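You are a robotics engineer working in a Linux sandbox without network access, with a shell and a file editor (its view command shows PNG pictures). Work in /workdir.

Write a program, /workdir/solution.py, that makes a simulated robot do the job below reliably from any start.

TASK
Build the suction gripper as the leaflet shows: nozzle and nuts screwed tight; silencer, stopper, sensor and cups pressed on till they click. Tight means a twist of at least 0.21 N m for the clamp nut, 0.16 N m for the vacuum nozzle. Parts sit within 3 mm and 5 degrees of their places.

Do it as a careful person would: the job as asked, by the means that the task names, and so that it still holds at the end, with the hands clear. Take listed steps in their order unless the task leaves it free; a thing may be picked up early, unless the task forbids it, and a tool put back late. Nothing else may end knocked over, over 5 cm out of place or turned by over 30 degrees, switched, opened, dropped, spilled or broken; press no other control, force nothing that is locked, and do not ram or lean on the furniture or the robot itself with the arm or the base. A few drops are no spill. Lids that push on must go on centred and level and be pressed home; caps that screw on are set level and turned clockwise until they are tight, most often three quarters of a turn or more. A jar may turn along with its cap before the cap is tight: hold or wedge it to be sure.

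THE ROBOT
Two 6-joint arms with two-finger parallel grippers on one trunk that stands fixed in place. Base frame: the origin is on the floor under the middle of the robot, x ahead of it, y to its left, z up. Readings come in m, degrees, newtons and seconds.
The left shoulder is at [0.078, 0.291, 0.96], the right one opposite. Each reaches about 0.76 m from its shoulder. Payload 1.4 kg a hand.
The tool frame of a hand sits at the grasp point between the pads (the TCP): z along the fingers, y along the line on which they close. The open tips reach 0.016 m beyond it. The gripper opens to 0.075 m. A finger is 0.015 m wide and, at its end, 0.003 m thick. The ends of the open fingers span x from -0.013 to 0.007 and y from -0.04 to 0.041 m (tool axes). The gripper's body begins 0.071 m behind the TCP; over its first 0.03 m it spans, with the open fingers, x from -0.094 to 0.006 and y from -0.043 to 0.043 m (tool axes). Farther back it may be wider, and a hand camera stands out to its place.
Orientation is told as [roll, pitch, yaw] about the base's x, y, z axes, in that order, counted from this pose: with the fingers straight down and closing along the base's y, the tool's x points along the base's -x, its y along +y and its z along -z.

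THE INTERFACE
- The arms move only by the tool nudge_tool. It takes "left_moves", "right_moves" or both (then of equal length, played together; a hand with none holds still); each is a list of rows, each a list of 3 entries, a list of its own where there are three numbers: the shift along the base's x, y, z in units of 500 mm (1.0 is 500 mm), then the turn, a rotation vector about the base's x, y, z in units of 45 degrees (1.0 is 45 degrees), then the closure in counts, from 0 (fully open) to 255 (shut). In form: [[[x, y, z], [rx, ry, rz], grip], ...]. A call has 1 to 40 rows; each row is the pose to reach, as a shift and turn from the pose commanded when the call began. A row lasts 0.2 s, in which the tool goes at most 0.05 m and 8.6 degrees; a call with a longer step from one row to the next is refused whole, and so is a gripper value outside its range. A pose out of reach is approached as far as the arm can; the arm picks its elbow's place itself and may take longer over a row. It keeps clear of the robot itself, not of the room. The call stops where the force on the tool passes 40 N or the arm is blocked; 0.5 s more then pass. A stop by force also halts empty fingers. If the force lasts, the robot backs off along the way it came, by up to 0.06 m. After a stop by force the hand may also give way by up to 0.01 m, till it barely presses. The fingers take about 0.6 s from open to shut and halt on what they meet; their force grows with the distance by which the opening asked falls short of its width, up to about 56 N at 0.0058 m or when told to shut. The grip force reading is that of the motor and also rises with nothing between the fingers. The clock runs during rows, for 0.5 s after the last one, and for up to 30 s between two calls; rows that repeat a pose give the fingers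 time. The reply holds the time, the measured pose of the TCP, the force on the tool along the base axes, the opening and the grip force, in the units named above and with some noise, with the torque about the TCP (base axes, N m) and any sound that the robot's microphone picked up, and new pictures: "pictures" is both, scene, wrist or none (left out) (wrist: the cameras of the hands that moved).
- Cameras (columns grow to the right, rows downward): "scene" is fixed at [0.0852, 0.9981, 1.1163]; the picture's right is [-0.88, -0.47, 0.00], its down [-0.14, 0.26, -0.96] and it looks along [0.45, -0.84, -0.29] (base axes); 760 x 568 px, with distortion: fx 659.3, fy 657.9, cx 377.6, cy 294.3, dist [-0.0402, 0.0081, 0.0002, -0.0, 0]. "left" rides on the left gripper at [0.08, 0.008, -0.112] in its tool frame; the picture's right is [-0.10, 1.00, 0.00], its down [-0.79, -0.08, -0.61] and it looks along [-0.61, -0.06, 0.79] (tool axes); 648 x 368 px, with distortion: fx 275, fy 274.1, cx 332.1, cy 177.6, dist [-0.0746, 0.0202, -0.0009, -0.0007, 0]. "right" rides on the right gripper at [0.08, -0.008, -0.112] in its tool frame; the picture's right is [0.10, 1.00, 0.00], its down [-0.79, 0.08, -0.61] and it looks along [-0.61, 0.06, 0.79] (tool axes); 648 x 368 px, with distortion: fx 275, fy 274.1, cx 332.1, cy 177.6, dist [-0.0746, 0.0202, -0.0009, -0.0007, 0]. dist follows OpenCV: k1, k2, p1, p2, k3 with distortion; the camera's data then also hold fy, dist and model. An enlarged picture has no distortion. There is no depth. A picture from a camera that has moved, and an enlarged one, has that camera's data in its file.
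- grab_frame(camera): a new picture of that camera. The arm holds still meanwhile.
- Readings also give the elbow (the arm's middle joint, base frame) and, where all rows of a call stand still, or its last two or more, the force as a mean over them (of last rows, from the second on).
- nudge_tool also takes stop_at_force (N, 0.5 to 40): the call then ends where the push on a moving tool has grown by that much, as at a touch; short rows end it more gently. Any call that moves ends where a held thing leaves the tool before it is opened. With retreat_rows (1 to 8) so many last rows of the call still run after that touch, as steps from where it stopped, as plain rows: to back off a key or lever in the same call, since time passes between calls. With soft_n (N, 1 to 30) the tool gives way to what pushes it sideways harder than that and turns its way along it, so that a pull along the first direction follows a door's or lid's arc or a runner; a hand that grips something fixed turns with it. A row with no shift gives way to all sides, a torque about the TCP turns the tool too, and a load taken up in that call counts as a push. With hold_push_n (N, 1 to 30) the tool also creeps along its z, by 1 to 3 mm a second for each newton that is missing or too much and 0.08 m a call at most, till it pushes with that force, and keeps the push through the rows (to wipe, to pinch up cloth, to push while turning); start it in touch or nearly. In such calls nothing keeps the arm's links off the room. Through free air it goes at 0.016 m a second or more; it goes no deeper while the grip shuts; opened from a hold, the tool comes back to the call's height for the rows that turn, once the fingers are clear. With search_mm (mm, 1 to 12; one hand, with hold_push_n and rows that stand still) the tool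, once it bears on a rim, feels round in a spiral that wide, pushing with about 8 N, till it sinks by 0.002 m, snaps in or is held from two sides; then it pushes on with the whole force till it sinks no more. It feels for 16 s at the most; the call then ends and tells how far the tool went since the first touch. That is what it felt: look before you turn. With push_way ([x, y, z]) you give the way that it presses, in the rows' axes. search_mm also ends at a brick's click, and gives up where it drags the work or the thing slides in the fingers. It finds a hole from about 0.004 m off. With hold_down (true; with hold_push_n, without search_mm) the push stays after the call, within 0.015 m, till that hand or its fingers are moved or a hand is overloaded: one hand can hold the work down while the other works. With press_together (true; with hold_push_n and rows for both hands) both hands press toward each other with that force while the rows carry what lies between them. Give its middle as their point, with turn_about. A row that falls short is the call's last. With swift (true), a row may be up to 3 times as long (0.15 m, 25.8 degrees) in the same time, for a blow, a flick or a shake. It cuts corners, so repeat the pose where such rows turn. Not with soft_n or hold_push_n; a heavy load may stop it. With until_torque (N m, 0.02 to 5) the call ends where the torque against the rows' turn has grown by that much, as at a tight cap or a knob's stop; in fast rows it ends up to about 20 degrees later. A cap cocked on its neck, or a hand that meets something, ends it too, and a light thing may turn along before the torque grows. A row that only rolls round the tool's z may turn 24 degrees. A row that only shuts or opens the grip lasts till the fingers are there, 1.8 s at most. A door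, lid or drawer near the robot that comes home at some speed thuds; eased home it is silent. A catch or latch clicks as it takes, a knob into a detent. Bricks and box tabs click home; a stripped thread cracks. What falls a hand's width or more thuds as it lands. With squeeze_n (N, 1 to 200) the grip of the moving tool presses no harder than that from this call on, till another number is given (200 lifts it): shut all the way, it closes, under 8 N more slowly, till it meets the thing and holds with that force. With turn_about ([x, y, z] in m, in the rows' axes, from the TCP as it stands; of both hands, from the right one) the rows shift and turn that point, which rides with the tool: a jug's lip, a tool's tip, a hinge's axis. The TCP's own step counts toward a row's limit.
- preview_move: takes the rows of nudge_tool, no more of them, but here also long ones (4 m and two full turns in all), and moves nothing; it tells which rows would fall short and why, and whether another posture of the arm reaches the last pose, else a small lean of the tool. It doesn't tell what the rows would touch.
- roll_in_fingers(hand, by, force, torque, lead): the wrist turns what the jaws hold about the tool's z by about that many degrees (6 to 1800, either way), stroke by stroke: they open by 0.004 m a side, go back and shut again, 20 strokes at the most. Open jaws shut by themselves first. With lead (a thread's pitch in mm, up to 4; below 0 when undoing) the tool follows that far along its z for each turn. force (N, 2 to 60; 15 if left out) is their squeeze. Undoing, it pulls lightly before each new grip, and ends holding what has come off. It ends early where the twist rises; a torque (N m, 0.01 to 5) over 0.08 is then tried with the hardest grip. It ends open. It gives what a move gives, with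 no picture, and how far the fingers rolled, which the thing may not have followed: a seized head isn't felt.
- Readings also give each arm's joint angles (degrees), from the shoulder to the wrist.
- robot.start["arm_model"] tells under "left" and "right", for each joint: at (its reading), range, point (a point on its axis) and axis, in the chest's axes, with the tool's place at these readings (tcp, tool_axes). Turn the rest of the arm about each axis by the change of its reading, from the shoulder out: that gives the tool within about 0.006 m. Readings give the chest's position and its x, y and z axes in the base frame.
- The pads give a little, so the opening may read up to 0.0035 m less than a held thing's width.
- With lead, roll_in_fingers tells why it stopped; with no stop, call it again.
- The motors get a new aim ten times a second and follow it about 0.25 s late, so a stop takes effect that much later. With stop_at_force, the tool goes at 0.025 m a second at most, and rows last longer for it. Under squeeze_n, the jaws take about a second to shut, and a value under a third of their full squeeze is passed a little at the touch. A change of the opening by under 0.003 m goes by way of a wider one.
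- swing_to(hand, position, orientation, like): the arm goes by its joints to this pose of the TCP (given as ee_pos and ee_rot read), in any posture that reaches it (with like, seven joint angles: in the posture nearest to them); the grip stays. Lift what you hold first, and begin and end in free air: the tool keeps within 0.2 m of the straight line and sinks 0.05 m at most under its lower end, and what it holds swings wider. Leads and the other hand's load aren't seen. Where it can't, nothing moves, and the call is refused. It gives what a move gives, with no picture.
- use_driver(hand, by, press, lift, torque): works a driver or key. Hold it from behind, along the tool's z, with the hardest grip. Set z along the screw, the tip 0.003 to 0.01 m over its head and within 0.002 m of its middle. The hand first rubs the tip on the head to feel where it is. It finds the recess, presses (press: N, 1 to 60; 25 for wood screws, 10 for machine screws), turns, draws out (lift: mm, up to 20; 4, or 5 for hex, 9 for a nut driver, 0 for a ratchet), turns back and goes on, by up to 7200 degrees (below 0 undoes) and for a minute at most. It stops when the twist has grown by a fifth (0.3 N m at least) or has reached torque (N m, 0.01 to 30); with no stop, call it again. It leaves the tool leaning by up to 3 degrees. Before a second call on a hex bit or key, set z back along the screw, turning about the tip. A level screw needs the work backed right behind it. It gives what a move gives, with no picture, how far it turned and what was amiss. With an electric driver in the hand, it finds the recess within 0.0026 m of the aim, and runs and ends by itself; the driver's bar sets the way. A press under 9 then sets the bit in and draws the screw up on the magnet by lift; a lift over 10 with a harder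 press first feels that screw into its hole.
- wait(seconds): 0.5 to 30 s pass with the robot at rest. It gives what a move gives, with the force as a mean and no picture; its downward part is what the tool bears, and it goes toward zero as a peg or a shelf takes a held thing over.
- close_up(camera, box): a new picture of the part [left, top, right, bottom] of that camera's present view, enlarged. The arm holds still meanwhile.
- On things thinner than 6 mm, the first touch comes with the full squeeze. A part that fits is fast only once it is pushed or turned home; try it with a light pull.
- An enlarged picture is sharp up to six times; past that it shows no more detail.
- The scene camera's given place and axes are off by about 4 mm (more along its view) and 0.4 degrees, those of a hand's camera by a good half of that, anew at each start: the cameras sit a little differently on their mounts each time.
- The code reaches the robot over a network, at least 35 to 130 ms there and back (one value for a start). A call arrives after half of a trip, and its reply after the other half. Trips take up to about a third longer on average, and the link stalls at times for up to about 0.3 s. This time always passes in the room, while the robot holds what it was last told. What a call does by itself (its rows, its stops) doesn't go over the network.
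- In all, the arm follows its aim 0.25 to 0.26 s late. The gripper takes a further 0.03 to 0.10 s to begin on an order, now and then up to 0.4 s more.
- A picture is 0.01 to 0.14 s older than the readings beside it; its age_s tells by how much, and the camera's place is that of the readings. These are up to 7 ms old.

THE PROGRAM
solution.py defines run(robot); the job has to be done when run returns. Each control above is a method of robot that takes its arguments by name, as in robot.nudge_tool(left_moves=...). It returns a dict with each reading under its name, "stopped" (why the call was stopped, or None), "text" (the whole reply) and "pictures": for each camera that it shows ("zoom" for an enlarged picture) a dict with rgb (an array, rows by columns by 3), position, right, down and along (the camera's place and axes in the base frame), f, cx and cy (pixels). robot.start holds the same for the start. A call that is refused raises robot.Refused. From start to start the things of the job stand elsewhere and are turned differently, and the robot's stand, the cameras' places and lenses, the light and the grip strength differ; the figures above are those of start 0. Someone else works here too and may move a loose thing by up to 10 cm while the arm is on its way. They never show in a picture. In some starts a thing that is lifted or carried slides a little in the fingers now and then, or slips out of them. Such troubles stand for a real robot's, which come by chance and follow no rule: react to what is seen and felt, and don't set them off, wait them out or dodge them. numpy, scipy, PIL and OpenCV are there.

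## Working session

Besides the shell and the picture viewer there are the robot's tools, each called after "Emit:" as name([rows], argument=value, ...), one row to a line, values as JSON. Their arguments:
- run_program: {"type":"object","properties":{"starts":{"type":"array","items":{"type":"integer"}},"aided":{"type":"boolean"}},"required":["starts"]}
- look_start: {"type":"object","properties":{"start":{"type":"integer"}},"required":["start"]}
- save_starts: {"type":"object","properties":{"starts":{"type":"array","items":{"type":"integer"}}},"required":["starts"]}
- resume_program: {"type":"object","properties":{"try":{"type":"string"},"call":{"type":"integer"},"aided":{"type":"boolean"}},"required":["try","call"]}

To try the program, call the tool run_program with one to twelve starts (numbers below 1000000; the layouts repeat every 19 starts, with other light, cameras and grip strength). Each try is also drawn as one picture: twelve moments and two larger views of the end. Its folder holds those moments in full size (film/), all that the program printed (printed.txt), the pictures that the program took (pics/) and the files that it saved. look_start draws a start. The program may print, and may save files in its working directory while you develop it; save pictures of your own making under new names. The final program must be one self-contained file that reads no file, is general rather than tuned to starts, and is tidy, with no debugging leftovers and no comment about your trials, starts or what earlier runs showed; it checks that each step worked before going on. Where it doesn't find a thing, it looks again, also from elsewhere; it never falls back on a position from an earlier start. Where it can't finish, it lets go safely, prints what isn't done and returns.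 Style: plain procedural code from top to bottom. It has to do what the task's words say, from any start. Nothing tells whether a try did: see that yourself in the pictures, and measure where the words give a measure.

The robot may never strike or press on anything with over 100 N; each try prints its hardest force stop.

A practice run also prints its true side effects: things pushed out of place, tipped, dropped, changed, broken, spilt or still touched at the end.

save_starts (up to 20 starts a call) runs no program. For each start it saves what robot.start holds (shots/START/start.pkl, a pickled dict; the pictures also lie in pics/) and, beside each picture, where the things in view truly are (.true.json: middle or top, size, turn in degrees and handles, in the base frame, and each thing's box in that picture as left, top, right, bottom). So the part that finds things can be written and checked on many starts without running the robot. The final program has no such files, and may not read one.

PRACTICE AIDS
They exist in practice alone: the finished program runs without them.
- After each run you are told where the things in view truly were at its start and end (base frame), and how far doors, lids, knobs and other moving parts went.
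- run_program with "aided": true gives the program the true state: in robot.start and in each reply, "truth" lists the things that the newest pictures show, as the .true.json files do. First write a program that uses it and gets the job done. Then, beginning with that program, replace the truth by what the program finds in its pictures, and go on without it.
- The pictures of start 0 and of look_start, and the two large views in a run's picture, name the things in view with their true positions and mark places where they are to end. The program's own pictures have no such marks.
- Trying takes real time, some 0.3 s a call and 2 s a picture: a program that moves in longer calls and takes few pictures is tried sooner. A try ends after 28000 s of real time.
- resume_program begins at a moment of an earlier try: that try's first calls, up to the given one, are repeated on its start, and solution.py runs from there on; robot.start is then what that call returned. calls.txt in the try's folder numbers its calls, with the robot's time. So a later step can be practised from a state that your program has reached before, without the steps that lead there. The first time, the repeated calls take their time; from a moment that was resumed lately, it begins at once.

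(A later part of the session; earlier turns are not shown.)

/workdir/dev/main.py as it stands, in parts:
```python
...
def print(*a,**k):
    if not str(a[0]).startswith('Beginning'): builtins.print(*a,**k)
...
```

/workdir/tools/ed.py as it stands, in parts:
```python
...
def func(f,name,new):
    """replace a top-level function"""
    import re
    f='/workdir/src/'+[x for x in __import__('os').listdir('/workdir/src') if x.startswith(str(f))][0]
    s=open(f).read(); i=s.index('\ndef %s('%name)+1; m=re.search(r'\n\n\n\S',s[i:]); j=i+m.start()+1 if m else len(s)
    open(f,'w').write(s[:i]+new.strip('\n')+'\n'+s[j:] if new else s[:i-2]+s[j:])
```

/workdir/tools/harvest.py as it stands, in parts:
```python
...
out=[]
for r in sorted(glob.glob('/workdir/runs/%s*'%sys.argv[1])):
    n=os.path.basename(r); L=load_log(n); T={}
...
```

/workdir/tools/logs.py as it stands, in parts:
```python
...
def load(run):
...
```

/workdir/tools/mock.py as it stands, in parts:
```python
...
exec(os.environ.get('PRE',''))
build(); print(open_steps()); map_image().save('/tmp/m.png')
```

```bash
cd /workdir && grep -v '#dbg$' src/10_geometry.py; grep -v '#dbg$' src/50_vision.py
```

```text
import cv2
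import numpy as np
from scipy.spatial import cKDTree
from scipy.spatial.transform import Rotation

cv2.setNumThreads(1)
MM = 0.001
DEG = np.pi / 180
BENCH = 0.74
UP = np.array([0.0, 0.0, 1.0])
HANDS = ("left", "right")
SIDE = {"left": 1, "right": -1}
OTHER = {"left": "right", "right": "left"}


# ---------------------------------------------------------------- poses (4 x 4 matrices)

def turn(vector):
    return cv2.Rodrigues(np.array(vector, float))[0]


def turn_vector(R):
    return Rotation.from_matrix(R).as_rotvec()


def pose(position, R=np.eye(3)):
    T = np.eye(4)
    T[:3, :3], T[:3, 3] = R, position
    return T


def flat_pose(x, y, z=BENCH, yaw=0.0):
    return pose([x, y, z], turn(UP * yaw))


def flat_poses(places, yaws):
    """Poses on the bench for every pairing of a place (x, y) with a yaw."""
    poses = np.tile([flat_pose(0, 0, BENCH, yaw) for yaw in yaws], (len(places), 1, 1))
    poses[:, :2, 3] = np.repeat(places, len(yaws), axis=0)
    return poses


def lattice(xs, ys):
    return np.stack(np.meshgrid(xs, ys, indexing="ij"), -1).reshape(-1, 2)


def inverse(T):
    return pose(-T[:3, :3].T @ T[:3, 3], T[:3, :3].T)


def apply(T, points):
    return np.asarray(points) @ T[:3, :3].T + T[:3, 3]


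def apply_each(poses, points):
    return points @ poses[:, :3, :3].transpose(0, 2, 1) + poses[:, None, :3, 3]


def shifted(T, shift):
    return pose(T[:3, 3] + shift, T[:3, :3])


def nudged(T, twist):
    return pose(T[:3, 3] + twist[:3], turn(twist[3:]) @ T[:3, :3])


def difference(A, B):
    """The shift and turn (base axes) that take pose B to pose A."""
    return np.r_[A[:3, 3] - B[:3, 3], turn_vector(A[:3, :3] @ B[:3, :3].T)]


def norm(v):
    return np.linalg.norm(v, axis=-1)


def unit(v):
    return v / (norm(v)[..., None] + 1e-12)


def yaw_of(T):
    return np.arctan2(T[1, 0], T[0, 0])


def angle_between(a, b):
    return np.arccos(np.clip(a @ b, -1, 1))


def wrapped(angle):
    return (angle + np.pi) % (2 * np.pi) - np.pi


# ---------------------------------------------------------------- pictures

# Hue and its half range (degrees), and the least saturation, in the plane of log(red / green) and log(green / blue).
HUES = {"red": (8, 21, 0.5), "orange": (44, 15, 0.68), "brass": (70, 11, 0.55), "yellow": (85, 9, 0.62),
        "green": (140, 35, 0.22), "blue": (-135, 40, 0.18)}
ROUGHNESS = {"nut": 0.3 * MM, "nozzle": 0.25 * MM, "long": 0.18 * MM, "short": 0.18 * MM}
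FINGER_SHADOW = [(7.3, 0, 15), (7.3, 2.7, 15), (7.7, 7.3, -13), (7.7, 23.5, -50), (7, 30, -62), (-45, 30, -66), (-62, 0, -64),
                 (-37, 0, -28), (-18, 0, -1), (-3, 0, 15.5)]


def ramp(x, low, high):
    return np.clip((x - low) / (high - low), 0, 1)


def tones(rgb):
    light = np.log(cv2.GaussianBlur(rgb.astype(np.float32), (0, 0), 0.9) + 8)
    return np.dstack([light[..., 0] - light[..., 1], light[..., 1] - light[..., 2], light.max(2)])


def likeness(tone, colour):
    """How well tones (white-balanced, with the bench's brightness as zero) fit a colour, from 0 to 1."""
    a, b, value = tone[..., 0], tone[..., 1], tone[..., 2]
    strength = np.hypot(a, b)
    if colour in HUES:
        hue, spread, least = HUES[colour]
        return ramp(np.abs(wrapped(np.arctan2(b, a) - hue * DEG)) / DEG, spread + 4, spread - 4) * ramp(strength, 0.8 * least, 1.2 * least)
    if colour == "wood":
        return ramp(np.hypot((a - 0.18) / 0.075, (b - 0.29) / 0.15), 1.2, 0.8) * ramp(value, -1.3, -0.9)
    if colour == "black":
        return ramp(strength, 0.36, 0.2) * ramp(value, -0.3, -0.6)
    if colour == "any":
        return np.ones_like(a)
    return ramp(strength, 0.31, 0.17) * ramp(value + 0.7 * (colour == "steel"), -1.0, -0.5)


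def balance_white(hand):
    """The gripper's body, always in view, is neutral grey."""
    tone = tones(robot.start["pictures"][hand]["rgb"])
    tint = np.median(tone[325:345, 250:450], axis=(0, 1))
    wood = likeness((tone - tint) * [1, 1, 0], "wood") > 0.9
    arms[hand]["tint"] = np.array([tint[0], tint[1], np.median(tone[wood, 2]) if wood.any() else 5], np.float32)


def project(picture, points):
    x = apply(inverse(picture["pose"]), points)
    return x[..., :2] / np.maximum(x[..., 2:], 0.005) * picture["f"] + picture["centre"]


def in_frame(picture, uv, border=3):
    return ((uv > border) & (uv < np.array(picture["image"].shape[1::-1]) - 1 - border)).all(-1)


def sample(image, uv):
    return cv2.remap(image, uv.astype(np.float32), None, cv2.INTER_LINEAR, borderMode=cv2.BORDER_REPLICATE)


def hand_mask(picture):
    """Where the hand's own fingers (1) and body (2) stand in its picture."""
    mask = np.zeros(picture["image"].shape[:2], np.uint8)
    opening = picture["opening"]
    areas = [(1, [finger_point(*p, side, opening) for p in FINGER_SHADOW]) for side in (-1, 1)]
    wide = max(0.06, opening / 2 + 0.031)
    areas.append((2, [[0.006, -wide, -0.062], [0.006, wide, -0.062], [0.006, wide, -0.13], [0.006, -wide, -0.13]]))
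    for label, corners in areas:
        uv = project(picture, apply(picture["tool"], corners)).astype(np.int32)
        cv2.fillPoly(mask, [uv], label)
        cv2.polylines(mask, [uv], True, label, int(4 + picture["f"] / 60))
    return mask


def develop(hand, shot, q, opening):
    tool = tool_pose(hand, q)
    calibration = arms[hand]["calibration"]
    picture = dict(hand=hand, joints=q, tool=tool, opening=opening, pose=tool @ camera_seat(hand, calibration),
                   f=shot["f"] * (1 + calibration[15]), centre=np.array([shot["cx"], shot["cy"]]),
                   image=16 * np.sqrt(cv2.GaussianBlur(shot["rgb"].astype(np.float32), (0, 0), 0.7) + 4),
                   tone=tones(shot["rgb"]) - arms[hand]["tint"])
    picture["mask"] = hand_mask(picture)
    return picture


def snap(hand, target=None, size=None):
    """A picture from a hand's camera: all of its view, or as much as shows that size round the target."""
    lens, arm = robot.start["pictures"][hand], arms[hand]
    whole = np.array(lens["rgb"].shape[1::-1], float)
    middle, half = whole / 2, whole / 2
    if target is not None:
        x = apply(inverse(tool_pose(hand) @ camera_seat(hand, arm["calibration"])), target)
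        x[2] = max(x[2], 0.02)
        slope = x[:2] / x[2]
        half = whole / 2 * np.clip(size * lens["f"] * norm(x) / x[2] ** 2 / whole[1], 1 / 6, 1)
        distortion = np.polyval([lens["dist"][1], lens["dist"][0], 1], min(slope @ slope, 2))
        middle = np.clip(slope * distortion * lens["f"] + [lens["cx"], lens["cy"]], half, whole - half)
    reply = robot.close_up(camera=hand, box=np.rint(np.r_[middle - half, middle + half]).astype(int).tolist())
    return develop(hand, reply["pictures"]["zoom"], arm["joints"], arm["opening"])


# ---------------------------------------------------------------- fitting shapes to pictures

def fingertip_outline(opening):
    rows = []
    for side in (-1, 1):
        for a, b, out, count in (((7.3, 2.9, 12.5), (7.8, 7.0, -11.5), (0, side, 0), 24), ((7.3, 0.3, 15.1), (7.3, 1.9, 15.3), (1, 0, 1), 12)):
            a, b = finger_point(*a, side, opening), finger_point(*b, side, opening)
            rows += [[a + (b - a) * s, unit(b - a), out] for s in np.linspace(0, 1, count)]
    return np.array(rows), np.array(["black"] * len(rows))


def visible_edges(picture, kind, T, others=()):
    """A part's edge points that the picture should show: place on the part, pixel, outward normal and colour."""
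    eye = picture["pose"][:3, 3]
    rows, colours = fingertip_outline(picture["opening"]) if kind == "fingers" else outline(kind, apply(inverse(T), eye))
    points = apply(T, rows[:, 0])
    uv = project(picture, points)
    keep = in_frame(picture, uv)
    if kind != "fingers":
        label = picture["mask"][uv[keep, 1].astype(int), uv[keep, 0].astype(int)]
        between = np.abs(apply(inverse(picture["tool"]), points[keep])[:, 1]) < picture["opening"] / 2 - 0.5 * MM
        keep[keep] = (label == 0) | ((label == 1) & between & (picture["opening"] > 0.012))
        keep[keep] = ~hidden(points[keep], eye, [(kind, T), *others])
    along, out = (project(picture, points + 1e-4 * rows[:, k] @ T[:3, :3].T) - uv for k in (1, 2))
    normals = unit(along)[:, ::-1] * [1, -1]
    normals *= np.where((out * normals).sum(1) < 0, -1, 1)[:, None]
    return rows[keep, 0], uv[keep], normals[keep], colours[keep]


def nearest_edges(picture, uv, normals, colours, reach):
    """For each edge point the offset along its normal to the likeliest edge in the picture, and how much to trust it."""
    step = max(0.5, reach / 16)
    offsets = np.arange(-reach - 4 * step - 2, reach + 2.01 * step, step)
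    line = uv[:, None] + normals[:, None] * offsets[:, None]
    aside = (normals[:, ::-1] * [1.5, -1.5])[:, None]
    values = sum(sample(picture["image"], line + k * aside) for k in (-1, 0, 1)) / 3
    slope = np.pad(norm(values[:, 2:] - values[:, :-2]) / (2 * step), ((0, 0), (1, 1)), mode="edge")
    tone = sample(picture["tone"], line - 2.5 * normals[:, None])
    fits = np.zeros(slope.shape)
    for colour in set(colours):
        fits[colours == colour] = likeness(tone[colours == colour], colour)
    peak = (slope >= np.roll(slope, 1, 1)) & (slope > np.roll(slope, -1, 1)) & (np.abs(offsets) <= reach)
    score = peak * slope / (slope + 8) * (0.35 + fits) * np.exp(-(offsets / reach) ** 2)
    i, j = np.arange(len(uv)), np.clip(score.argmax(1), 1, len(offsets) - 2)
    a, b, c = slope[i, j - 1], slope[i, j], slope[i, j + 1]
    offset = offsets[j] + step / 2 * np.clip((c - a) / (2 * b - a - c + 1e-6), -1, 1)
    return offset, peak[i, j] * ramp(b, 2, 6) * (0.4 + 0.6 * fits[i, j])


def pixel_size(picture, T):
    return max(apply(inverse(picture["pose"]), T[:3, 3])[2], 0.02) / picture["f"]


def refine(picture, kind, T, prior, spread, axes=np.eye(3), others=(), slack=1.5 * MM):
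    """Draws a pose onto the picture's edges, within the spread (along the axes) of the prior. Also gives the share of edges met.
    Blur may make the whole outline swell a little, which must not be taken for nearness."""
    basis, pixel = np.kron(np.eye(2), axes), pixel_size(picture, T)
    stiffness, swell = np.diag(np.full(7, (pixel / (0.15 * MM)) ** 2)), 0.0
    stiffness[:6, :6] = basis @ np.diag(np.asarray(spread) ** -2.0) @ basis.T
    rough = max(0.55, ROUGHNESS.get(kind, 0.1 * MM) / pixel)
    for reach in np.geomspace(np.clip(slack / pixel, 6, 24), 2.5, 6):
        points, uv, normals, colours = visible_edges(picture, kind, T, others)
        if len(uv) < 25:
            return T, 0.0
        offset, trust = nearest_edges(picture, uv, normals, colours, reach + rough)
        goal = uv + normals * offset[:, None]
        scale = max(rough, reach / 4)
        for _ in range(3):
            world = apply(T, points)
            miss = ((goal - project(picture, world)) * normals).sum(1) - swell
            x = apply(inverse(picture["pose"]), world)
            pull = np.c_[normals, -(normals * x[:, :2]).sum(1) / x[:, 2]] * picture["f"] / x[:, 2:] @ picture["pose"][:3, :3].T
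            J = np.c_[pull, np.cross(world - T[:3, 3], pull), np.ones(len(uv))]
            weight = trust / (1 + (miss / (2 * scale)) ** 2) ** 2 / (2 * scale) ** 2
            weight *= np.where(np.abs(points[:, 2]) < 0.1 * MM, 0.3, 1) * min(1, 100 / len(uv))
            step = np.linalg.solve(J.T * weight @ J + stiffness, J.T @ (weight * miss) + stiffness @ np.r_[difference(prior, T), -swell])
            T, swell = nudged(T, step[:6]), swell + step[6]
    return T, (trust * ramp(np.abs(miss), 2.5 * rough, 1.5 * rough)).sum() / (len(uv) + 5)


def middle_of(kind):
    return np.array([POST.get(kind, 0) * MM / 2, 0, SHAPES[kind][0]["profile"][-1, 1] * 0.6])


def search(picture, kind, guesses, span, others=()):
    """Slides each guess across the picture by up to the span (m), at its own height; the best matches come first."""
    shrink = int(np.clip(round((2.0 if kind == "assembly" else 0.9) * MM / pixel_size(picture, guesses[0])), 1, 6))
    image, tone = (cv2.resize(picture[key], None, fx=1 / shrink, fy=1 / shrink, interpolation=cv2.INTER_AREA) for key in ("image", "tone"))
    gx, gy = cv2.Sobel(image, -1, 1, 0) / 8, cv2.Sobel(image, -1, 0, 1) / 8
    xx, xy, yy = (gx * gx).sum(2), (gx * gy).sum(2), (gy * gy).sum(2)
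    m = int(min(span / pixel_size(picture, guesses[0]) / shrink, 70)) + 1
    maps, fits, found = {}, {}, []
    for T in guesses:
        _, uv, normals, colours = visible_edges(picture, kind, T, others)
        every = len(uv) // 250 + 1
        cells = np.rint((uv + 0.5) / shrink - 0.5).astype(int)
        headings = np.rint(np.arctan2(normals[:, 1], normals[:, 0]) * 10 / np.pi).astype(int) % 20
        total = np.zeros((2 * m + 1, 2 * m + 1), np.float32)
        for (x, y), heading, colour in zip(cells[::every], headings[::every], colours[::every]):
            if (heading, colour) not in maps:
                c, s = np.cos(heading * np.pi / 10), np.sin(heading * np.pi / 10)
                if colour not in fits:
                    fits[colour] = likeness(tone, colour).astype(np.float32)
                within = cv2.warpAffine(fits[colour], np.array([[1, 0, 1.5 * c], [0, 1, 1.5 * s]]), tone.shape[1::-1])
                edge = ((c * c * xx + 2 * c * s * xy + s * s * yy) / (xx + yy + 10)) ** 2
                maps[heading, colour] = np.pad((edge * (0.3 + 0.7 * within)).astype(np.float32), (m, m + 2))
            total += maps[heading, colour][y:y + 2 * m + 1, x:x + 2 * m + 1]
        y, x = np.unravel_index(total.argmax(), total.shape)
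        middle = T[:3, 3] if kind == "fingers" else apply(T, middle_of(kind))
        moved = on_ray(picture, project(picture, middle) + np.array([x - m, y - m]) * shrink, middle, span)
        found.append((total.max() / (len(cells[::every]) + 15), shifted(T, moved - middle)))
    return [T for _, T in sorted(found, key=lambda item: -item[0])]


def on_ray(picture, uv, near, span):
    """The likeliest point on the ray through a pixel, for a thing at about the height of a given point and within a span of it."""
    ray = picture["pose"][:3, :3] @ np.r_[(uv - picture["centre"]) / picture["f"], 1]
    eye, weighed = picture["pose"][:3, 3], ray / np.array([span, span, 2.5 * MM]) ** 2
    return eye + ray * (weighed @ (near - eye)) / (weighed @ ray)


def right_way_round(picture, kind, T):
    """An arm's two ends have the same outline, so its brass post has to tell them apart."""
    def brass(T):
        uv = project(picture, apply(T, np.array([[[POST[kind], y, z] for y in (-3, 0, 3) for z in range(18, 31, 3)]]) * MM))
        return (likeness(sample(picture["tone"], uv), "brass") * in_frame(picture, uv)).mean()

    turned = T @ flat_pose(POST[kind] * MM, 0, 0, np.pi)
    return turned if brass(turned) > brass(T) + 0.3 else T


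def swivelled(kind, T, yaws):
    """A part's pose turned about the upright through its middle by each of these angles (degrees)."""
    middle = pose(middle_of(kind))
    return [nudged(T @ middle, np.r_[0, 0, 0, UP * yaw * DEG]) @ inverse(middle) for yaw in yaws]


def locate(picture, kind, guesses, span, height=2 * MM, tilt=1 * DEG, others=(), tries=2):
    """The pose, near one of the guesses, of a part that rests at about their height and tilt, and how well it fits."""
    spread = [0.02, 0.02, height, tilt, tilt, 10 * DEG]
    starts = search(picture, kind, guesses, span, others)[:tries] + guesses[:1]
    starts = [right_way_round(picture, kind, T) if kind in POST else T for T in starts]
    if len(guesses) > 1 and span > 0.012:
        starts += search(picture, kind, [G for T in starts[:2] for G in swivelled(kind, T, (-5, -2.5, 2.5, 5))], 0.008, others)[:2]
    fitted = [refine(picture, kind, T, T, spread, others=others, slack=2.5 * MM) for T in starts]
    return max(fitted, key=lambda item: item[1])
```

```bash
cd /workdir && grep -v '#dbg$' src/60_calibration.py; grep -v '#dbg$' src/95_job.py; grep -h '#dbg$' src/*.py | cut -c1-170
```

```text
# ---------------------------------------------------------------- calibrating the arms on the hub plate

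# Distance (m), lean and roll (degrees) of the views.
POSTURES = [(0.3, 15, 0), (0.24, 0, 50), (0.22, 15, 90), (0.22, 0, 0), (0.24, 0, -50), (0.22, 15, -90), (0.3, 40, 0), (0.36, 25, 0)]
# How large the knurled parts look beside their smooth shapes.
KNURL_SCALE = {"nozzle": 1.012, "nut": 0.983}


def as_seen(picture, T):
    """A pose in the camera's frame, at the lens's nominal focal length."""
    seen = inverse(picture["pose"]) @ T
    seen[2, 3] /= 1 + arms[picture["hand"]]["calibration"][15]
    return seen


def sight_fingers(hand):
    """Where the camera sees its own fingertips tells how it sits on the hand."""
    T = tool_pose(hand)
    picture = snap(hand, T[:3, 3], 0.063)
    along = picture["pose"][:3, 2]
    guesses = search(picture, "fingers", [shifted(T, along * step * MM) for step in (-9, -6, -3, 0, 3, 6, 9)], 0.01)
    spread = [0.01] * 3 + [0.3 * DEG] * 3
    found, quality = max((refine(picture, "fingers", G, G, spread) for G in guesses[:3]), key=lambda item: item[1])
    if quality > 0.5:
        sightings.append(dict(hand=hand, seen=as_seen(picture, found), stand=None))
        calibrate()


def sighting_error(sighting, calibration, stand):
    hand, seen = sighting["hand"], sighting["seen"].copy()
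    seen[2, 3] *= 1 + calibration[15]
    in_tool = camera_seat(hand, calibration) @ seen
    if stand is None:
        return in_tool[:3, 3] / (0.3 * MM)
    T = chain(hand, sighting["joints"] + bend(sighting["joints"], calibration))[0] @ in_tool
    return difference(T, flat_pose(stand[0], stand[1], BENCH, stand[2])) / np.repeat([0.6 * MM, 0.2 * DEG], 3)


def calibrate():
    """Fits both arms' calibrations, and each place where the hub has stood, to all sightings so far."""
    size, stands = len(CALIBRATION_SPREAD), bench["stands"]
    x = np.concatenate([arms[hand]["calibration"] for hand in HANDS] + stands)
    prior = np.r_[np.tile(CALIBRATION_SPREAD, 2) ** -2, np.zeros(3 * len(stands))]
    for tolerance in (100, 20, 6, 4):
        A, b = np.diag(prior + 1e-3), -prior * x
        for sighting in sightings:
            slots = HANDS.index(sighting["hand"]) * size + np.arange(size)
            if sighting["stand"] is not None:
                slots = np.r_[slots, 2 * size + 3 * sighting["stand"] + np.arange(3)]
            errors = np.array([sighting_error(sighting, v[:size], v[size:] if len(v) > size else None)
                               for v in x[slots] + 1e-5 * np.eye(len(slots) + 1, len(slots), -1)])
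            J, weight = (errors[1:] - errors[0]) / 1e-5, 1 / (1 + (norm(errors[0]) / tolerance) ** 2) ** 2
            A[np.ix_(slots, slots)] += weight * J @ J.T
            b[slots] -= weight * J @ errors[0]
            sighting["miss"] = norm(errors[0])
        x += np.linalg.solve(A, b)
    for k, hand in enumerate(HANDS):
        arms[hand]["calibration"] = x[k * size:(k + 1) * size]
    stands[:] = x[2 * size:].reshape(-1, 3)


def measure_hub(hand, T, rough):
    """A picture, the hub's pose by that picture alone, and the fit; rough as long as the arm is not yet calibrated."""
    picture = snap(hand, T[:3, 3], 0.24 if rough else 0.2)
    guesses = [T @ flat_pose(0, 0, z, yaw * DEG) for z in (-0.02, 0, 0.02) for yaw in (-8, 0, 8) if rough or z == yaw == 0]
    T, _ = locate(picture, "assembly", guesses, 0.06 if rough else 0.025, height=0.03, tilt=6 * DEG)
    T, quality = refine(picture, "assembly", T, T, [0.03] * 3 + [0.1] * 3)
    return picture, T, quality


def sight_hub(hand, rough):
    hub = parts[0]
    picture, T, quality = measure_hub(hand, hub["pose"], rough)
    if quality > 0.62:
        sightings.append(dict(hand=hand, joints=picture["joints"], seen=as_seen(picture, T), stand=len(bench["stands"]) - 1))
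        calibrate()
        x, y, yaw = bench["stands"][-1]
        hub["pose"] = flat_pose(x, y, BENCH, yaw)


def good_sightings(hand):
    return sum(sighting["hand"] == hand and sighting["stand"] is not None and sighting["miss"] < 7 for sighting in sightings)


def study_hub(hand):
    """Looks at the hub from several postures."""
    park(OTHER[hand])
    for distance, lean, roll in POSTURES:
        rough = good_sightings(hand) < 3
        safe = SAFE + 0.02 * rough
        travel(hand, viewpoint(hand, parts[0]["pose"][:3, 3], distance, lean, roll, safe), safe)
        if not any(sighting["hand"] == hand and sighting["stand"] is None for sighting in sightings):
            set_grip(hand, 0.075)
            sight_fingers(hand)
        sight_hub(hand, rough)
    if good_sightings(hand) < 6:
        parts[0]["state"] = "lost"
        raise Trouble("the %s arm's views of the hub do not agree" % hand)


def sound_height(picture, kind, T, others):
    """Learns how far off the hand's height is here, from how large a part on the bench looks. Sets the picture's place right by that."""
    hand, eye, tip = picture["hand"], picture["pose"][:3, 3], picture["tool"][:3, 3]
    soundings, cell = arms[hand]["soundings"], tuple(np.rint(tip / 0.03))
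    if cell in soundings or picture["joints"][2] < EASY_ELBOW - 4 * DEG:
        return False
    starts = [shifted(T, unit(apply(T, middle_of(kind)) - eye) * step * MM) for step in (0, -9, 9)]
    found, quality = max((refine(picture, kind, G, G, [0.02] * 3 + [1.5 * DEG, 1.5 * DEG, 5 * DEG], others=others) for G in starts), key=lambda item: item[1])
    if quality < 0.6:
        return False
    height = eye[2] + (apply(found, middle_of(kind)) - eye)[2] * KNURL_SCALE.get(kind, 1) - middle_of(kind)[2]
    terms = sag_terms(hand, tip)
    soundings[cell] = np.r_[terms, terms @ arms[hand]["sag"] + height - BENCH] / (2 if kind == "nut" else 1)
    rows = np.vstack([*soundings.values(), np.eye(6, 7) / 3])
    arms[hand]["sag"] = np.linalg.lstsq(rows[:, :6], rows[:, 6], rcond=None)[0]
    change = tool_pose(hand)[:3, 3] - tip
    picture.update(pose=shifted(picture["pose"], change), tool=shifted(picture["tool"], change))
    return True


# ---------------------------------------------------------------- the job

def wake_up():
    blank = np.zeros(MAP.shape[:2], np.uint8)
    bench.update(bare=blank.copy(), seen=blank.copy(), relief=blank, stands=[], clicks=0, setbacks=0, dice=np.random.default_rng(0))
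    parts[:] = [dict(kind="hub", pose=flat_pose(0.5, 0.1), state="lost")]
    sightings.clear()
    for step in STEPS:
        step.update(part=None, done=False)
    STEPS[0].update(part=parts[0], done=True)
    relocate(parts[0], parts[0]["pose"])
    for hand in HANDS:
        arms[hand] = new_arm()
        balance_white(hand)
    take_readings(robot.start)
    for hand in HANDS:
        anchor(hand, np.clip(arms[hand]["joints"], LOWEST, HIGHEST))
        sight_fingers(hand)


def free_hand(hand):
    """After a mishap: puts back what the hand still holds, or notes where it was lost."""
    arm, part = arms[hand], arms[hand]["load"]
    if part is parts[0]:
        return release_hub(hand)
    if part:
        set_grip(hand, 0)
        if is_holding(hand):
            withdraw(hand)
            return put_down(hand, part["pose"])
        part.update(state="lost", pose=tool_pose(hand) @ part["in hand"])
        arm["load"] = None
    if tool_pose(hand)[2, 3] < SAFE:
        if is_holding(hand) and arm["grip"] == 255:
            set_grip(hand, arm["opening"] + 0.013)
        withdraw(hand)


def take_stock():
    """Frees the hands, finds all that is not known to be anywhere, and readies the hub.
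    After several setbacks in a row it doubts what it knows of the loose parts, and finds them all anew."""
    for hand in HANDS:
        free_hand(hand)
    hub, attempt = parts[0], bench["setbacks"]
    if attempt % 5 == 4:
        parts[1:] = mounted()
    tour = [(hand, x + 0.04 * np.sin(attempt), y + 0.05 * np.sin(2 * attempt), roll + 40 * np.sin(4 * attempt)) for hand, x, y, roll in TOUR]
    if hub["state"] == "lost":
        relocate(hub, find_hub((views_round(hub["pose"][:3, 3]) if bench["stands"] else []) + tour))
        hub["state"] = "loose"
        bench["stands"].append(np.r_[hub["pose"][:2, 3], yaw_of(hub["pose"])])
    for hand in HANDS:
        if good_sightings(hand) < 6:
            study_hub(hand)
    gone = [part for part in parts if part["state"] == "lost"]
    parts[:] = [part for part in parts if part["state"] != "lost"]
    for part in gone:
        survey(views_round(part["pose"][:3, 3]))
    if any(missing(kind) for kind in NEEDED):
        survey(tour[::-1], last_resort=True)
    set_up_hub()
    gather_far_parts()


def open_steps():
    return [step["kind"] for step in STEPS if not step["done"]]


def build():
    while open_steps() and bench["setbacks"] < 20:
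        try:
            take_stock()
            while open_steps():
                mount(open_steps()[0])
                bench["setbacks"] = 0
        except (Trouble, robot.Refused, ValueError, IndexError, cv2.error) as trouble:
            print("Beginning again:", trouble)
            bench["setbacks"] += 1


def run(the_robot):
    global robot
    robot = the_robot
    wake_up()
    build()
    for action in (free_hand, free_hand, park):
        for hand in HANDS:
            try:
                action(hand)
            except (Trouble, robot.Refused) as trouble:
                print("While clearing the hands:", trouble)
    print("Not done: " + ", ".join(open_steps()) if open_steps() else "The suction gripper is built.")
    if heard: log("heard", heard)  #dbg
        robot.note(h=hand, cmd=batch[-1], q=arm["joints"], T=tool_pose(hand))  #dbg
        log("adrift", hand, short / DEG, aims[-1] / DEG)  #dbg
            robot.note(settle=(attempt, miss, across))  #dbg
    picture["rgb"] = shot["rgb"]; picture["call"] = len(robot.log) - 1  #dbg
    show(picture, kind, *max(fitted, key=lambda item: item[1]), others)  #dbg
    show(picture, "fingers", found, quality)  #dbg
    show(picture, "assembly", T, quality)  #dbg
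    log("studied", hand, good_sightings(hand), np.array([s["miss"] for s in sightings if s["hand"] == hand]))  #dbg
    robot.cal()  #dbg
    log("  sounded %.2f %.1f %.1f" % (quality, (height - BENCH) / MM, -change[2] / MM), "sag %.1f" % (terms @ arms[hand]["sag"] / MM))  #dbg
    log("patches", kind, np.sort([value for value, _ in found])[::-1][:12])  #dbg
    log("  try", kind, patch, "%.2f" % best, "" if upright(T) else "tilt %.0f" % (np.arccos(T[2, 2]) / DEG), np.array(scores) if len(scores) > 1 else "")  #dbg
    for p in pictures: robot.log[p["call"]][2]["overview"] = True  #dbg
                                      lean=lean,  #dbg
    log("  seen %s %.2f" % (kind, quality), mm(difference(found, T)))  #dbg
    show(picture, kind, found, quality, others)  #dbg
    log("  in hand %.2f" % quality, mm(difference(inverse(tool) @ found, part["in hand"])))  #dbg
    log("pick", part["kind"], planned[:3, 3], {k: grasp.get(k) for k in ("hand", "lean", "rank")}, "%.1f" % grasp["cost"])  #dbg
    log("  width %.1f" % (arms[hand]["opening"] / MM), mm(difference(tool_pose(hand), goal())))  #dbg
            log("bring", kind, "to", place[:2, 3], "yaw %.0f tilt %.0f cost %.1f" % (yaw_of(place) / DEG, np.arccos(place[2, 2] * 0.99999) / DEG, total))  #dbg
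    log("rake", part["kind"], part["pose"][:3, 3], shift, np.array(path)[[0, -1]] / DEG if path else "")  #dbg
        log("  rake down", mm(difference(tool_pose(hand), tool_pose(hand, path[0]))))  #dbg
        log("  rake end", mm(difference(tool_pose(hand), tool_pose(hand, path[-1]))))  #dbg
    log("stand", best[1][:2, 3], "%.0f cost %.1f" % (yaw_of(best[1]) / DEG, best[0]), [part["kind"] for part in best[2]])  #dbg
    log("  slid", grasp["count"], mm(difference(hub["pose"], goal)))  #dbg
        log("fetch %s %.1f %.1f" % (kind, cost, least))  #dbg
    show(picture, "assembly", found, quality, in_the_way(hand, hub))  #dbg
    log("  aim %.2f" % quality, mm(difference(found @ inverse(hub["pose"]) @ seat_of(step), seat_of(step))))  #dbg
    log("  thread", T[:3, 3] / MM, "%.1f" % (np.arccos(T[2, 2]) / DEG))  #dbg
        log("  at", mm(difference(tool_pose(hand) @ part["in hand"], seat_of(step) @ spin)))  #dbg
        log("  from", offset / MM); height()  #dbg
            log("  press", force, mm(difference(tool_pose(hand), goal)))  #dbg
            log("  repress", step["kind"], force, mm(difference(tool_pose(hand), goal)))  #dbg
    show(picture, kind, found, quality, standing(part))  #dbg
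    log("  inspect %s %.2f" % (kind, quality), mm(difference(found, seat_of(step))))  #dbg
        log("  twists", np.array(twists[2:]))  #dbg
        log("missing", {kind: missing(kind) for kind in NEEDED if missing(kind)})  #dbg
        checkpoint("survey")  #dbg
                checkpoint(str(17 - len(open_steps())))  #dbg
            log("TROUBLE", trouble if isinstance(trouble, (Trouble, robot.Refused)) else traceback.format_exc())  #dbg
```

```bash
cd /workdir && cat > tools/lint.py <<'EOF'
import ast, collections, re, builtins
src=open('/workdir/solution.py').read(); tree=ast.parse(src)
loads=collections.Counter(n.id for n in ast.walk(tree) if isinstance(n,ast.Name) and isinstance(n.ctx,ast.Load))
top=set()
for n in tree.body:
    if isinstance(n,(ast.FunctionDef,ast.ClassDef)):
        if n.name in top: print('dup',n.name)
        top.add(n.name)
    elif isinstance(n,(ast.Import,ast.ImportFrom)):
        top|={(a.asname or a.name) for a in n.names}
    else:
        top|={m.id for m in ast.walk(n) if isinstance(m,ast.Name) and isinstance(m.ctx,ast.Store)}
print('unused globals',[t for t in top if not loads[t]])
for f in tree.body:
    if isinstance(f,ast.FunctionDef):
        st={m.id for m in ast.walk(f) if isinstance(m,ast.Name) and isinstance(m.ctx,ast.Store)}|{a.arg for m in ast.walk(f) if isinstance(m,ast.arguments) for a in m.args+m.kwonlyargs+([m.vararg] if m.vararg else [])+([m.kwarg] if m.kwarg else [])}|{m.name for m in ast.walk(f) if isinstance(m,(ast.FunctionDef,ast.ExceptHandler)) and m is not f and m.name}
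        ld={m.id for m in ast.walk(f) if isinstance(m,ast.Name) and isinstance(m.ctx,ast.Load)}
        un=st-ld-{'_'}
        if un: print(f.name,'unused',un)
        ud=ld-st-top-set(dir(builtins))
        if ud: print(f.name,'UNDEFINED',ud)
# dict keys written by keyword but never read
keys=collections.Counter(k.arg for n in ast.walk(tree) if isinstance(n,ast.Call) and ((isinstance(n.func,ast.Name) and n.func.id=='dict') or (isinstance(n.func,ast.Attribute) and n.func.attr=='update')) for k in n.keywords if k.arg)
print('keys never read',[k for k in keys if '"%s"'%k not in src])
# default params never passed
defs={f.name:f for f in tree.body if isinstance(f,ast.FunctionDef)}
for name,f in defs.items():
    args=[a.arg for a in f.args.args]; nd=len(f.args.defaults)
    calls=[c for c in ast.walk(tree) if isinstance(c,ast.Call) and isinstance(c.func,ast.Name) and c.func.id==name]
    for i,a in enumerate(args):
        if i>=len(args)-nd and not any(len(c.args)>i or any(k.arg in (a,None) for k in c.keywords) or any(isinstance(x,ast.Starred) for x in c.args) for c in calls): print('default never passed',name,a)
print('long lines',[(i+1,len(l)) for i,l in enumerate(src.splitlines()) if len(l)>160])
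print(re.findall(r'.*(?:trial|earlier run|start \d|TODO|debug).*',src))
EOF
python3 tools/lint.py; grep -n "#" solution.py | grep -v -- "-------" | cut -c1-200; head -5 solution.py
```

```text
unused globals ['_', 'angle_between', 'run']
keys never read []
default never passed travel speed
default never passed in_frame border
long lines []
[]
246:# Joints, in radians: base, shoulder, elbow, wrist pitch, wrist tilt, roll.
262:# Calibration: joint offsets, flex of three joints under gravity, the camera's seat, and its depth scale.
653:# Hue and its half range (degrees), and the least saturation, in the plane of log(red / green) and log(green / blue).
898:# Distance (m), lean and roll (degrees) of the views.
900:# How large the knurled parts look beside their smooth shapes.
1019:# What gives each part away from afar: a patch's colour, its radius, and its height when standing or lying (mm).
1022:# Places to look at, for the left hand and mirrored for the right, with the hand's roll.
1067:    # Narrow things are low racks. A broad one may be the leaflet, which rises steeply from its near edge.
1201:# Where the pads may take each part, best first (mm): along it, height, width there, and whether it is round there.
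1580:# How high a threaded part rests before it is turned, and how far it goes down in a turn.
1817:        # The camera is least sure along its line of sight, and the height of the touch tells how far it was out.
1818:        # Further tries also spread over a widening spiral.
import cv2
import numpy as np
from scipy.spatial import cKDTree
from scipy.spatial.transform import Rotation
```

View /workdir/runs/040_start143/film.png

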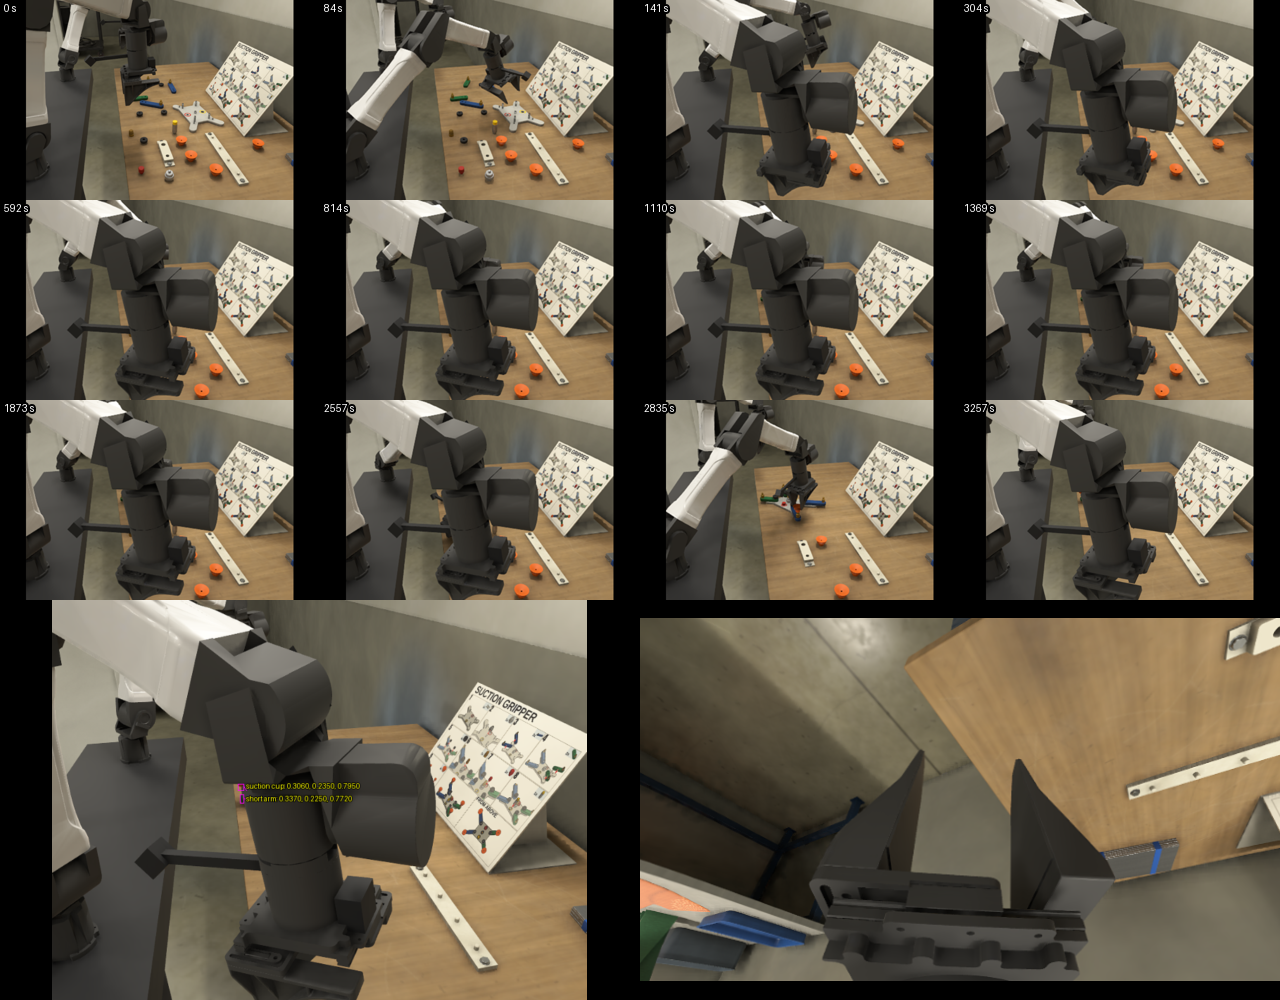

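```bash
cd /workdir && grep -v '#dbg$' src/90_assembly.py | sed -n 165,420p; ls runs/040_start143/pics | tail -4; ls runs/040_start151/pics | tail -4; ls runs/040_start143
```

```text
            return step, grasp["hand"]
        if np.isinf(least):
            raise Trouble("no hand reaches the seat of the %s" % kind)
        bring(nearest, [taker for taker in takers if takers[taker] < least + 2])
    raise Trouble("the %s can't be brought to hand" % kind)


def wiggle(hand, goal, point, radius, force):
    """Stirs the tool about the goal while it bears down, so that a part which hangs on an edge slips on."""
    rows = []
    for k in range(19):
        swing = radius * np.sin(k * np.pi / 18) ** 0.5 * np.array([np.cos(k), np.sin(k), 0])
        q = solve(hand, nudged(goal, np.r_[swing, swing[1] * 3, -swing[0] * 3, radius * 8 * np.sin(k * np.pi / 6)]))[0]
        rows.append(q + lead(hand, q, 0) + force * bearing_down(hand, q, point))
    play(hand, rows)


def look_round_seat(hand, step, spread):
    """The hub's pose by a close look round a seat, and how well it fits."""
    hub = parts[0]
    picture = snap(hand, seat_of(step)[:3, 3], 0.11)
    found, quality = refine(picture, "assembly", hub["pose"], hub["pose"], spread, others=in_the_way(hand, hub), slack=3.5 * MM)
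    return found, quality


def aim_at(hand, step):
    """Sets right what little a seat's place may be off."""
    found, quality = look_round_seat(hand, step, [1.5 * MM, 1.5 * MM, 0.15 * MM, 0.1 * DEG, 0.1 * DEG, 0.4 * DEG])
    if quality > 0.3:
        level = flat_pose(0, 0, 0, yaw_of(found))
        relocate(parts[0], shifted(level, ((found - level) @ inverse(parts[0]["pose"]) @ seat_of(step))[:3, 3]))


def is_on_thread(hand, step, reading):
    """The arm bends more than its motors read, so the camera helps to tell a nut that is down on the thread from one on the stud's end."""
    found, quality = look_round_seat(hand, step, [2 * MM, 2 * MM, 4 * MM, 0.5 * DEG, 0.5 * DEG, 0.5 * DEG])
    seen = look_at_load(hand) and quality > 0.3
    T = inverse(found @ step["seat"]) @ tool_pose(hand) @ arms[hand]["load"]["in hand"]
    return seen and norm(T[:2, 3]) < 4 * MM and (T[2, 3] + reading) / 2 < 7.9 * MM


def set_on(hand, step):
    """Lowers the held part onto its stud or into its hole as far as it goes, and presses it home if it is to click."""
    arm, kind, depth = arms[hand], step["kind"], step["depth"]
    part, rest, offset = arm["load"], THREAD.get(kind, MM), np.zeros(3)

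    def goal(rise):
        return shifted(seat_of(step), UP * rise + offset) @ spin @ inverse(part["in hand"])

    def height():
        return (tool_pose(hand) @ part["in hand"] - seat_of(step))[2, 3] - offset[2]

    def check_grip():
        seen = look_at_load(hand)
        best, cost = approach(step, hand, part["in hand"], part["width"] - 2 * MM, obstacles(), lenient=True)
        if not seen or not np.isfinite(cost):
            raise Trouble("the %s sits badly between the fingers" % kind)
        return best

    def dip():
        """Only the shoulder moves for the last few millimetres, so that stiction can't throw the part off its way."""
        shoulder = np.eye(6)[1]
        for _ in range(2):
            aim_at(hand, step)
            way = jacobian(hand, arm["joints"], apply(goal(depth), point))[:3, 1]
            settle(hand, shifted(goal(depth), way / way[2] * 4.5 * MM), point, 0.25 * MM, 1.5 * MM, way=way)
        q = arm["joints"]
        play(hand, [q + shoulder * sunk * MM / -way[2] + lead(hand, q, shoulder) for sunk in (1, 2.5, 4, 5, 6, 7, 9, 11, 12)])

    spin = check_grip()
    travel(hand, above(hand, goal(depth), 0.025))
    for attempt in range(1, 10):
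        glide(hand, goal(depth + 0.006), 0.25)
        check_grip()
        point = part["in hand"][:3, 3]
        dip()
        early = np.clip(height() - depth, -7 * MM, 6 * MM)
        if early > -2 * MM:
            wiggle(hand, goal(depth - 0.003), point, 0.006, 4)
        if height() < depth - 2 * MM:
            glide(hand, goal(rest - 0.004), 0.15, free=False)
            for radius, force in ((0.004, 4), (0.006, 5), (0.008, 6)):
                if height() > max(rest, 2.3 * MM) and not clicked():
                    wiggle(hand, goal(rest), point, radius, force)
            reached = height()
            is_down = reached < rest + (3 if kind in PRESSED else 2) * MM or clicked()
            if is_down and (click_home(hand, goal(0)) if kind in PRESSED else kind in POST or is_on_thread(hand, step, reached)):
                return
            is_perched = kind not in THREAD and reached > depth + early - 2.5 * MM
            early = early + MM if is_perched else 0
        # The camera is least sure along its line of sight, and the height of the touch tells how far it was out.
        # Further tries also spread over a widening spiral.
        sight = tool_pose(hand)[:3, :3] @ (point - camera_seat(hand, arm["calibration"])[:3, 3])
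        offset = sight / sight[2] * (offset[2] + early) + turn(UP * 2.4 * attempt)[0] * np.sqrt(attempt - 1) * 0.9 * MM
        relax(hand)
    raise Trouble("the %s does not go on" % kind)


def clicked():
    return bench["clicks"] > 0


def click_home(hand, goal):
    part = arms[hand]["load"]
    for force in (4, 8, 11, 14, 18, 22, 26):
        if not clicked():
            press(hand, goal, part["in hand"][:3, 3], [force - 2, force, force])
    return clicked()


def press_again(step):
    """Pushes on top of a mounted part with shut fingers, until no click is owing."""
    hand, tip = handiest(step), np.array([2, 0, 15.5]) * MM
    set_grip(hand, MM)
    look_over(hand, parts[0])
    top = seat_of(step) @ pose(UP * FINE[step["kind"]][:, 2].max())
    poses = np.concatenate([top @ TURNS @ pose([0, 0, 0], hand_axes(0, lean * DEG)) @ pose(-tip) for lean in (0, 10, 20)])
    goal = poses[np.argmin(effort(hand, poses, MM, obstacles(step["part"])) + np.repeat([0, 1, 2], len(TURNS)))]
    travel(hand, above(hand, goal, 0.025))
    glide(hand, shifted(goal, UP * 0.008), 0.25)
    settle(hand, shifted(goal, UP * 0.008), tip, MM, 2 * MM)
    glide(hand, shifted(goal, UP * -0.002), 0.15, free=False)
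    for force in (4, 8, 11, 14, 17):
        if bench["clicks"] < 0:
            press(hand, goal, tip, [force - 2, force, force])
    relax(hand)
    withdraw(hand)


def secure():
    """A pop tells that a part has come unlatched, but not which. So they are pressed in turn, until it clicks again."""
    for step in STEPS[::-1]:
        if bench["clicks"] < 0 and step["part"] and step["kind"] in PRESSED:
            press_again(step)
    bench["clicks"] = 0


def inspect(hand, step):
    """Measures a part that has been put on, from where the hub has just been observed: how high it sits, and an arm's turn."""
    part, kind, T = step["part"], step["kind"], step["part"]["pose"]
    picture = snap(hand, apply(T, middle_of(kind)), size_of(kind) + 0.03)
    prior = shifted(seat_of(step), UP * (T - seat_of(step))[2, 3])
    spread = [0.3 * MM, 0.3 * MM, (3 if kind in TIGHT else 0.3) * MM, 0.1 * DEG, 0.1 * DEG, 3 * DEG]
    found, quality = refine(picture, kind, T, prior, spread, others=in_the_way(hand, part), slack=4 * MM)
    if quality > 0.3 and kind not in PRESSED:
        relocate(part, found if kind in POST else shifted(prior, UP * (found - prior)[2, 3]))
    return quality > 0.3


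def confirm(step):
    """Makes sure by sight that a part is on its seat."""
    hand = nearer_hand(seat_of(step)[:3, 3])
    look_over(hand, parts[0])
    for roll in (60, -60, None):
        if inspect(hand, step):
            return
        if roll:
            travel(hand, viewpoint(hand, seat_of(step)[:3, 3], 0.22, 0, roll))
            observe(hand, parts[0], 0.012)
    step["part"]["state"] = "lost"
    step.update(part=None, done=False)
    raise Trouble("the %s is not on its seat" % step["kind"])


def screw_tight(step):
    """Runs a nut down in quick, lightly gripped strokes until it is nearly home. Then turns it on bit by bit, bearing down
    so that the bench holds the hub, while the roll joint's lag behind its aim measures the twist."""
    part, kind = step["part"], step["kind"]
    _, level, width, _ = GRIPS[kind][0]
    hand = handiest(step)
    arm = arms[hand]

    def rise():
        return np.clip((part["pose"] - seat_of(step))[2, 3], 0, THREAD[kind])

    def at(angle):
        stud = seat_of(step)[:3, 3]
        return flat_pose(*stud[:2], stud[2] + rise() + (level + 0.5) * MM, bearing(hand, stud) + angle * DEG) @ pinch(0)

    def arc(start, end):
        return solve(hand, np.array([at(angle) for angle in np.linspace(start, end, int(abs(end - start) / 8) + 2)[1:]]))[0]

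    def look():
        if not (observe(hand, parts[0], 0.012) and inspect(hand, step)):
            raise Trouble("the %s is not where it was" % kind)

    def tighten():
        """One firm stroke. Gives the angle reached and whether the twist has stayed well over what is asked."""
        angle, twists, tight = 100, [0, 0], False
        set_grip(hand, 0)
        press(hand, at(angle), PAD, [5, 10, 15, 20])
        while angle > -98 and not tight:
            turn_by = 7 if max(twists[-2:]) < 0.16 and angle < 95 else 3
            q = arc(angle, angle - turn_by)[-1]
            play(hand, [q + lead(hand, q, 0) + 20 * bearing_down(hand, q, PAD)] * 2)
            twists.append((arm["joints"] - arm["command"] + lead(hand, q, -1))[5] * STIFFNESS[5])
            angle -= turn_by
            tight = min(twists[-2:]) > TIGHT[kind] + 0.16 or twists[-1] > 0.5
        relax(hand)
        return angle, tight

    park(OTHER[hand])
    set_grip(hand, (width + 12) * MM)
    travel(hand, above(hand, at(100), 0.035))
    look()
    glide(hand, at(100), 0.3)
    rises = [np.inf, np.inf]
    for _ in range(22):
        look()
        rises.append(rise())
        settle(hand, at(100), PAD, 0.9 * MM, 1.3 * MM, 1.2 * DEG)
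        free_turn = min(200, 360 * (min(rises) / PITCH[kind] - 0.6))
        if free_turn < 50 or rises[-3] - rises[-1] < 0.3 * MM:
            angle, tight = tighten()
        else:
            angle, tight = 100 - free_turn, False
            set_grip(hand, 0, 9)
            follow(hand, arc(100, angle), free=False, push=3 if rise() > THREAD[kind] - MM else 1)
        set_grip(hand, (width + 12) * MM)
        if tight and rise() < 2.2 * MM:
            relocate(part, seat_of(step))
            step["done"] = True
            return withdraw(hand)
        follow(hand, arc(angle, 100))
    raise Trouble("the %s does not come tight" % kind)


def mount(kind):
    """Does one of the open steps for this kind of part."""
    steps = [step for step in STEPS if step["kind"] == kind and not step["done"]]
    step = next((step for step in steps if step["part"]), None)
    if step is None:
        secure()
        step, hand = fetch(steps)
        look_over(hand, parts[0])
        if step["host"]:
            inspect(hand, STEPS[step["host"]])
        try:
            set_on(hand, step)
        except Trouble:
            if not (kind in PRESSED and clicked()):
                raise
        step["part"] = arms[hand]["load"]
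        bench["clicks"] -= kind in PRESSED
        let_go(hand, "mounted", shifted(seat_of(step), UP * THREAD.get(kind, 0)))
    confirm(step)
    if kind in TIGHT:
        screw_tight(step)
    secure()
    step["done"] = True
997_zoom.json
997_zoom.png
998_zoom.json
998_zoom.png
983_zoom.json
983_zoom.png
984_zoom.json
984_zoom.png
calls.txt
film
film.png
log.pkl
pics
printed.txt
solution.py
state_1.pkl
state_10.pkl
state_11.pkl
state_12.pkl
state_13.pkl
state_14.pkl
state_15.pkl
state_16.pkl
state_2.pkl
state_3.pkl
state_4.pkl
state_5.pkl
state_6.pkl
state_7.pkl
state_8.pkl
state_9.pkl
state_survey.pkl
trace.txt
```

```bash
cd /workdir && cat > tools/last.py <<'EOF'
# last.py RUNPREFIX... : the program's last wide picture of the hub, per run
import sys, glob, json, os, numpy as np, cv2
ims=[]
for pre in sys.argv[1:]:
    for d in sorted(glob.glob('/workdir/runs/%s*'%pre)):
        fs=sorted(glob.glob(d+'/pics/*_zoom.png'),key=lambda f:int(os.path.basename(f).split('_')[0]))[-4:]
        f=min(fs[::-1],key=lambda f:(lambda j:j.get('f',j.get('fx')))(json.load(open(f[:-4]+'.json'))))
        im=cv2.imread(f); h,w=im.shape[:2]; im=im[:,w//2-int(h*0.6):w//2+int(h*0.6)]
        im=cv2.resize(im,(420,350),interpolation=cv2.INTER_AREA)
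        cv2.putText(im,os.path.basename(d)+' '+os.path.basename(f)[:-9],(3,14),0,0.5,(0,255,255),1)
        ims.append(im)
c=min(4,len(ims))
while len(ims)%c: ims.append(ims[0]*0)
cv2.imwrite('/tmp/m.png',np.vstack([np.hstack(ims[i:i+c]) for i in range(0,len(ims),c)]))
EOF
python3 tools/last.py 040; ls runs/040_start143/pics | wc -l; tail -3 runs/040_start143/calls.txt | cut -c1-200
```

```text
772
1702 3248.8 s close_up
1703 3253.2 s close_up
1704 3256.9 s nudge_tool
```

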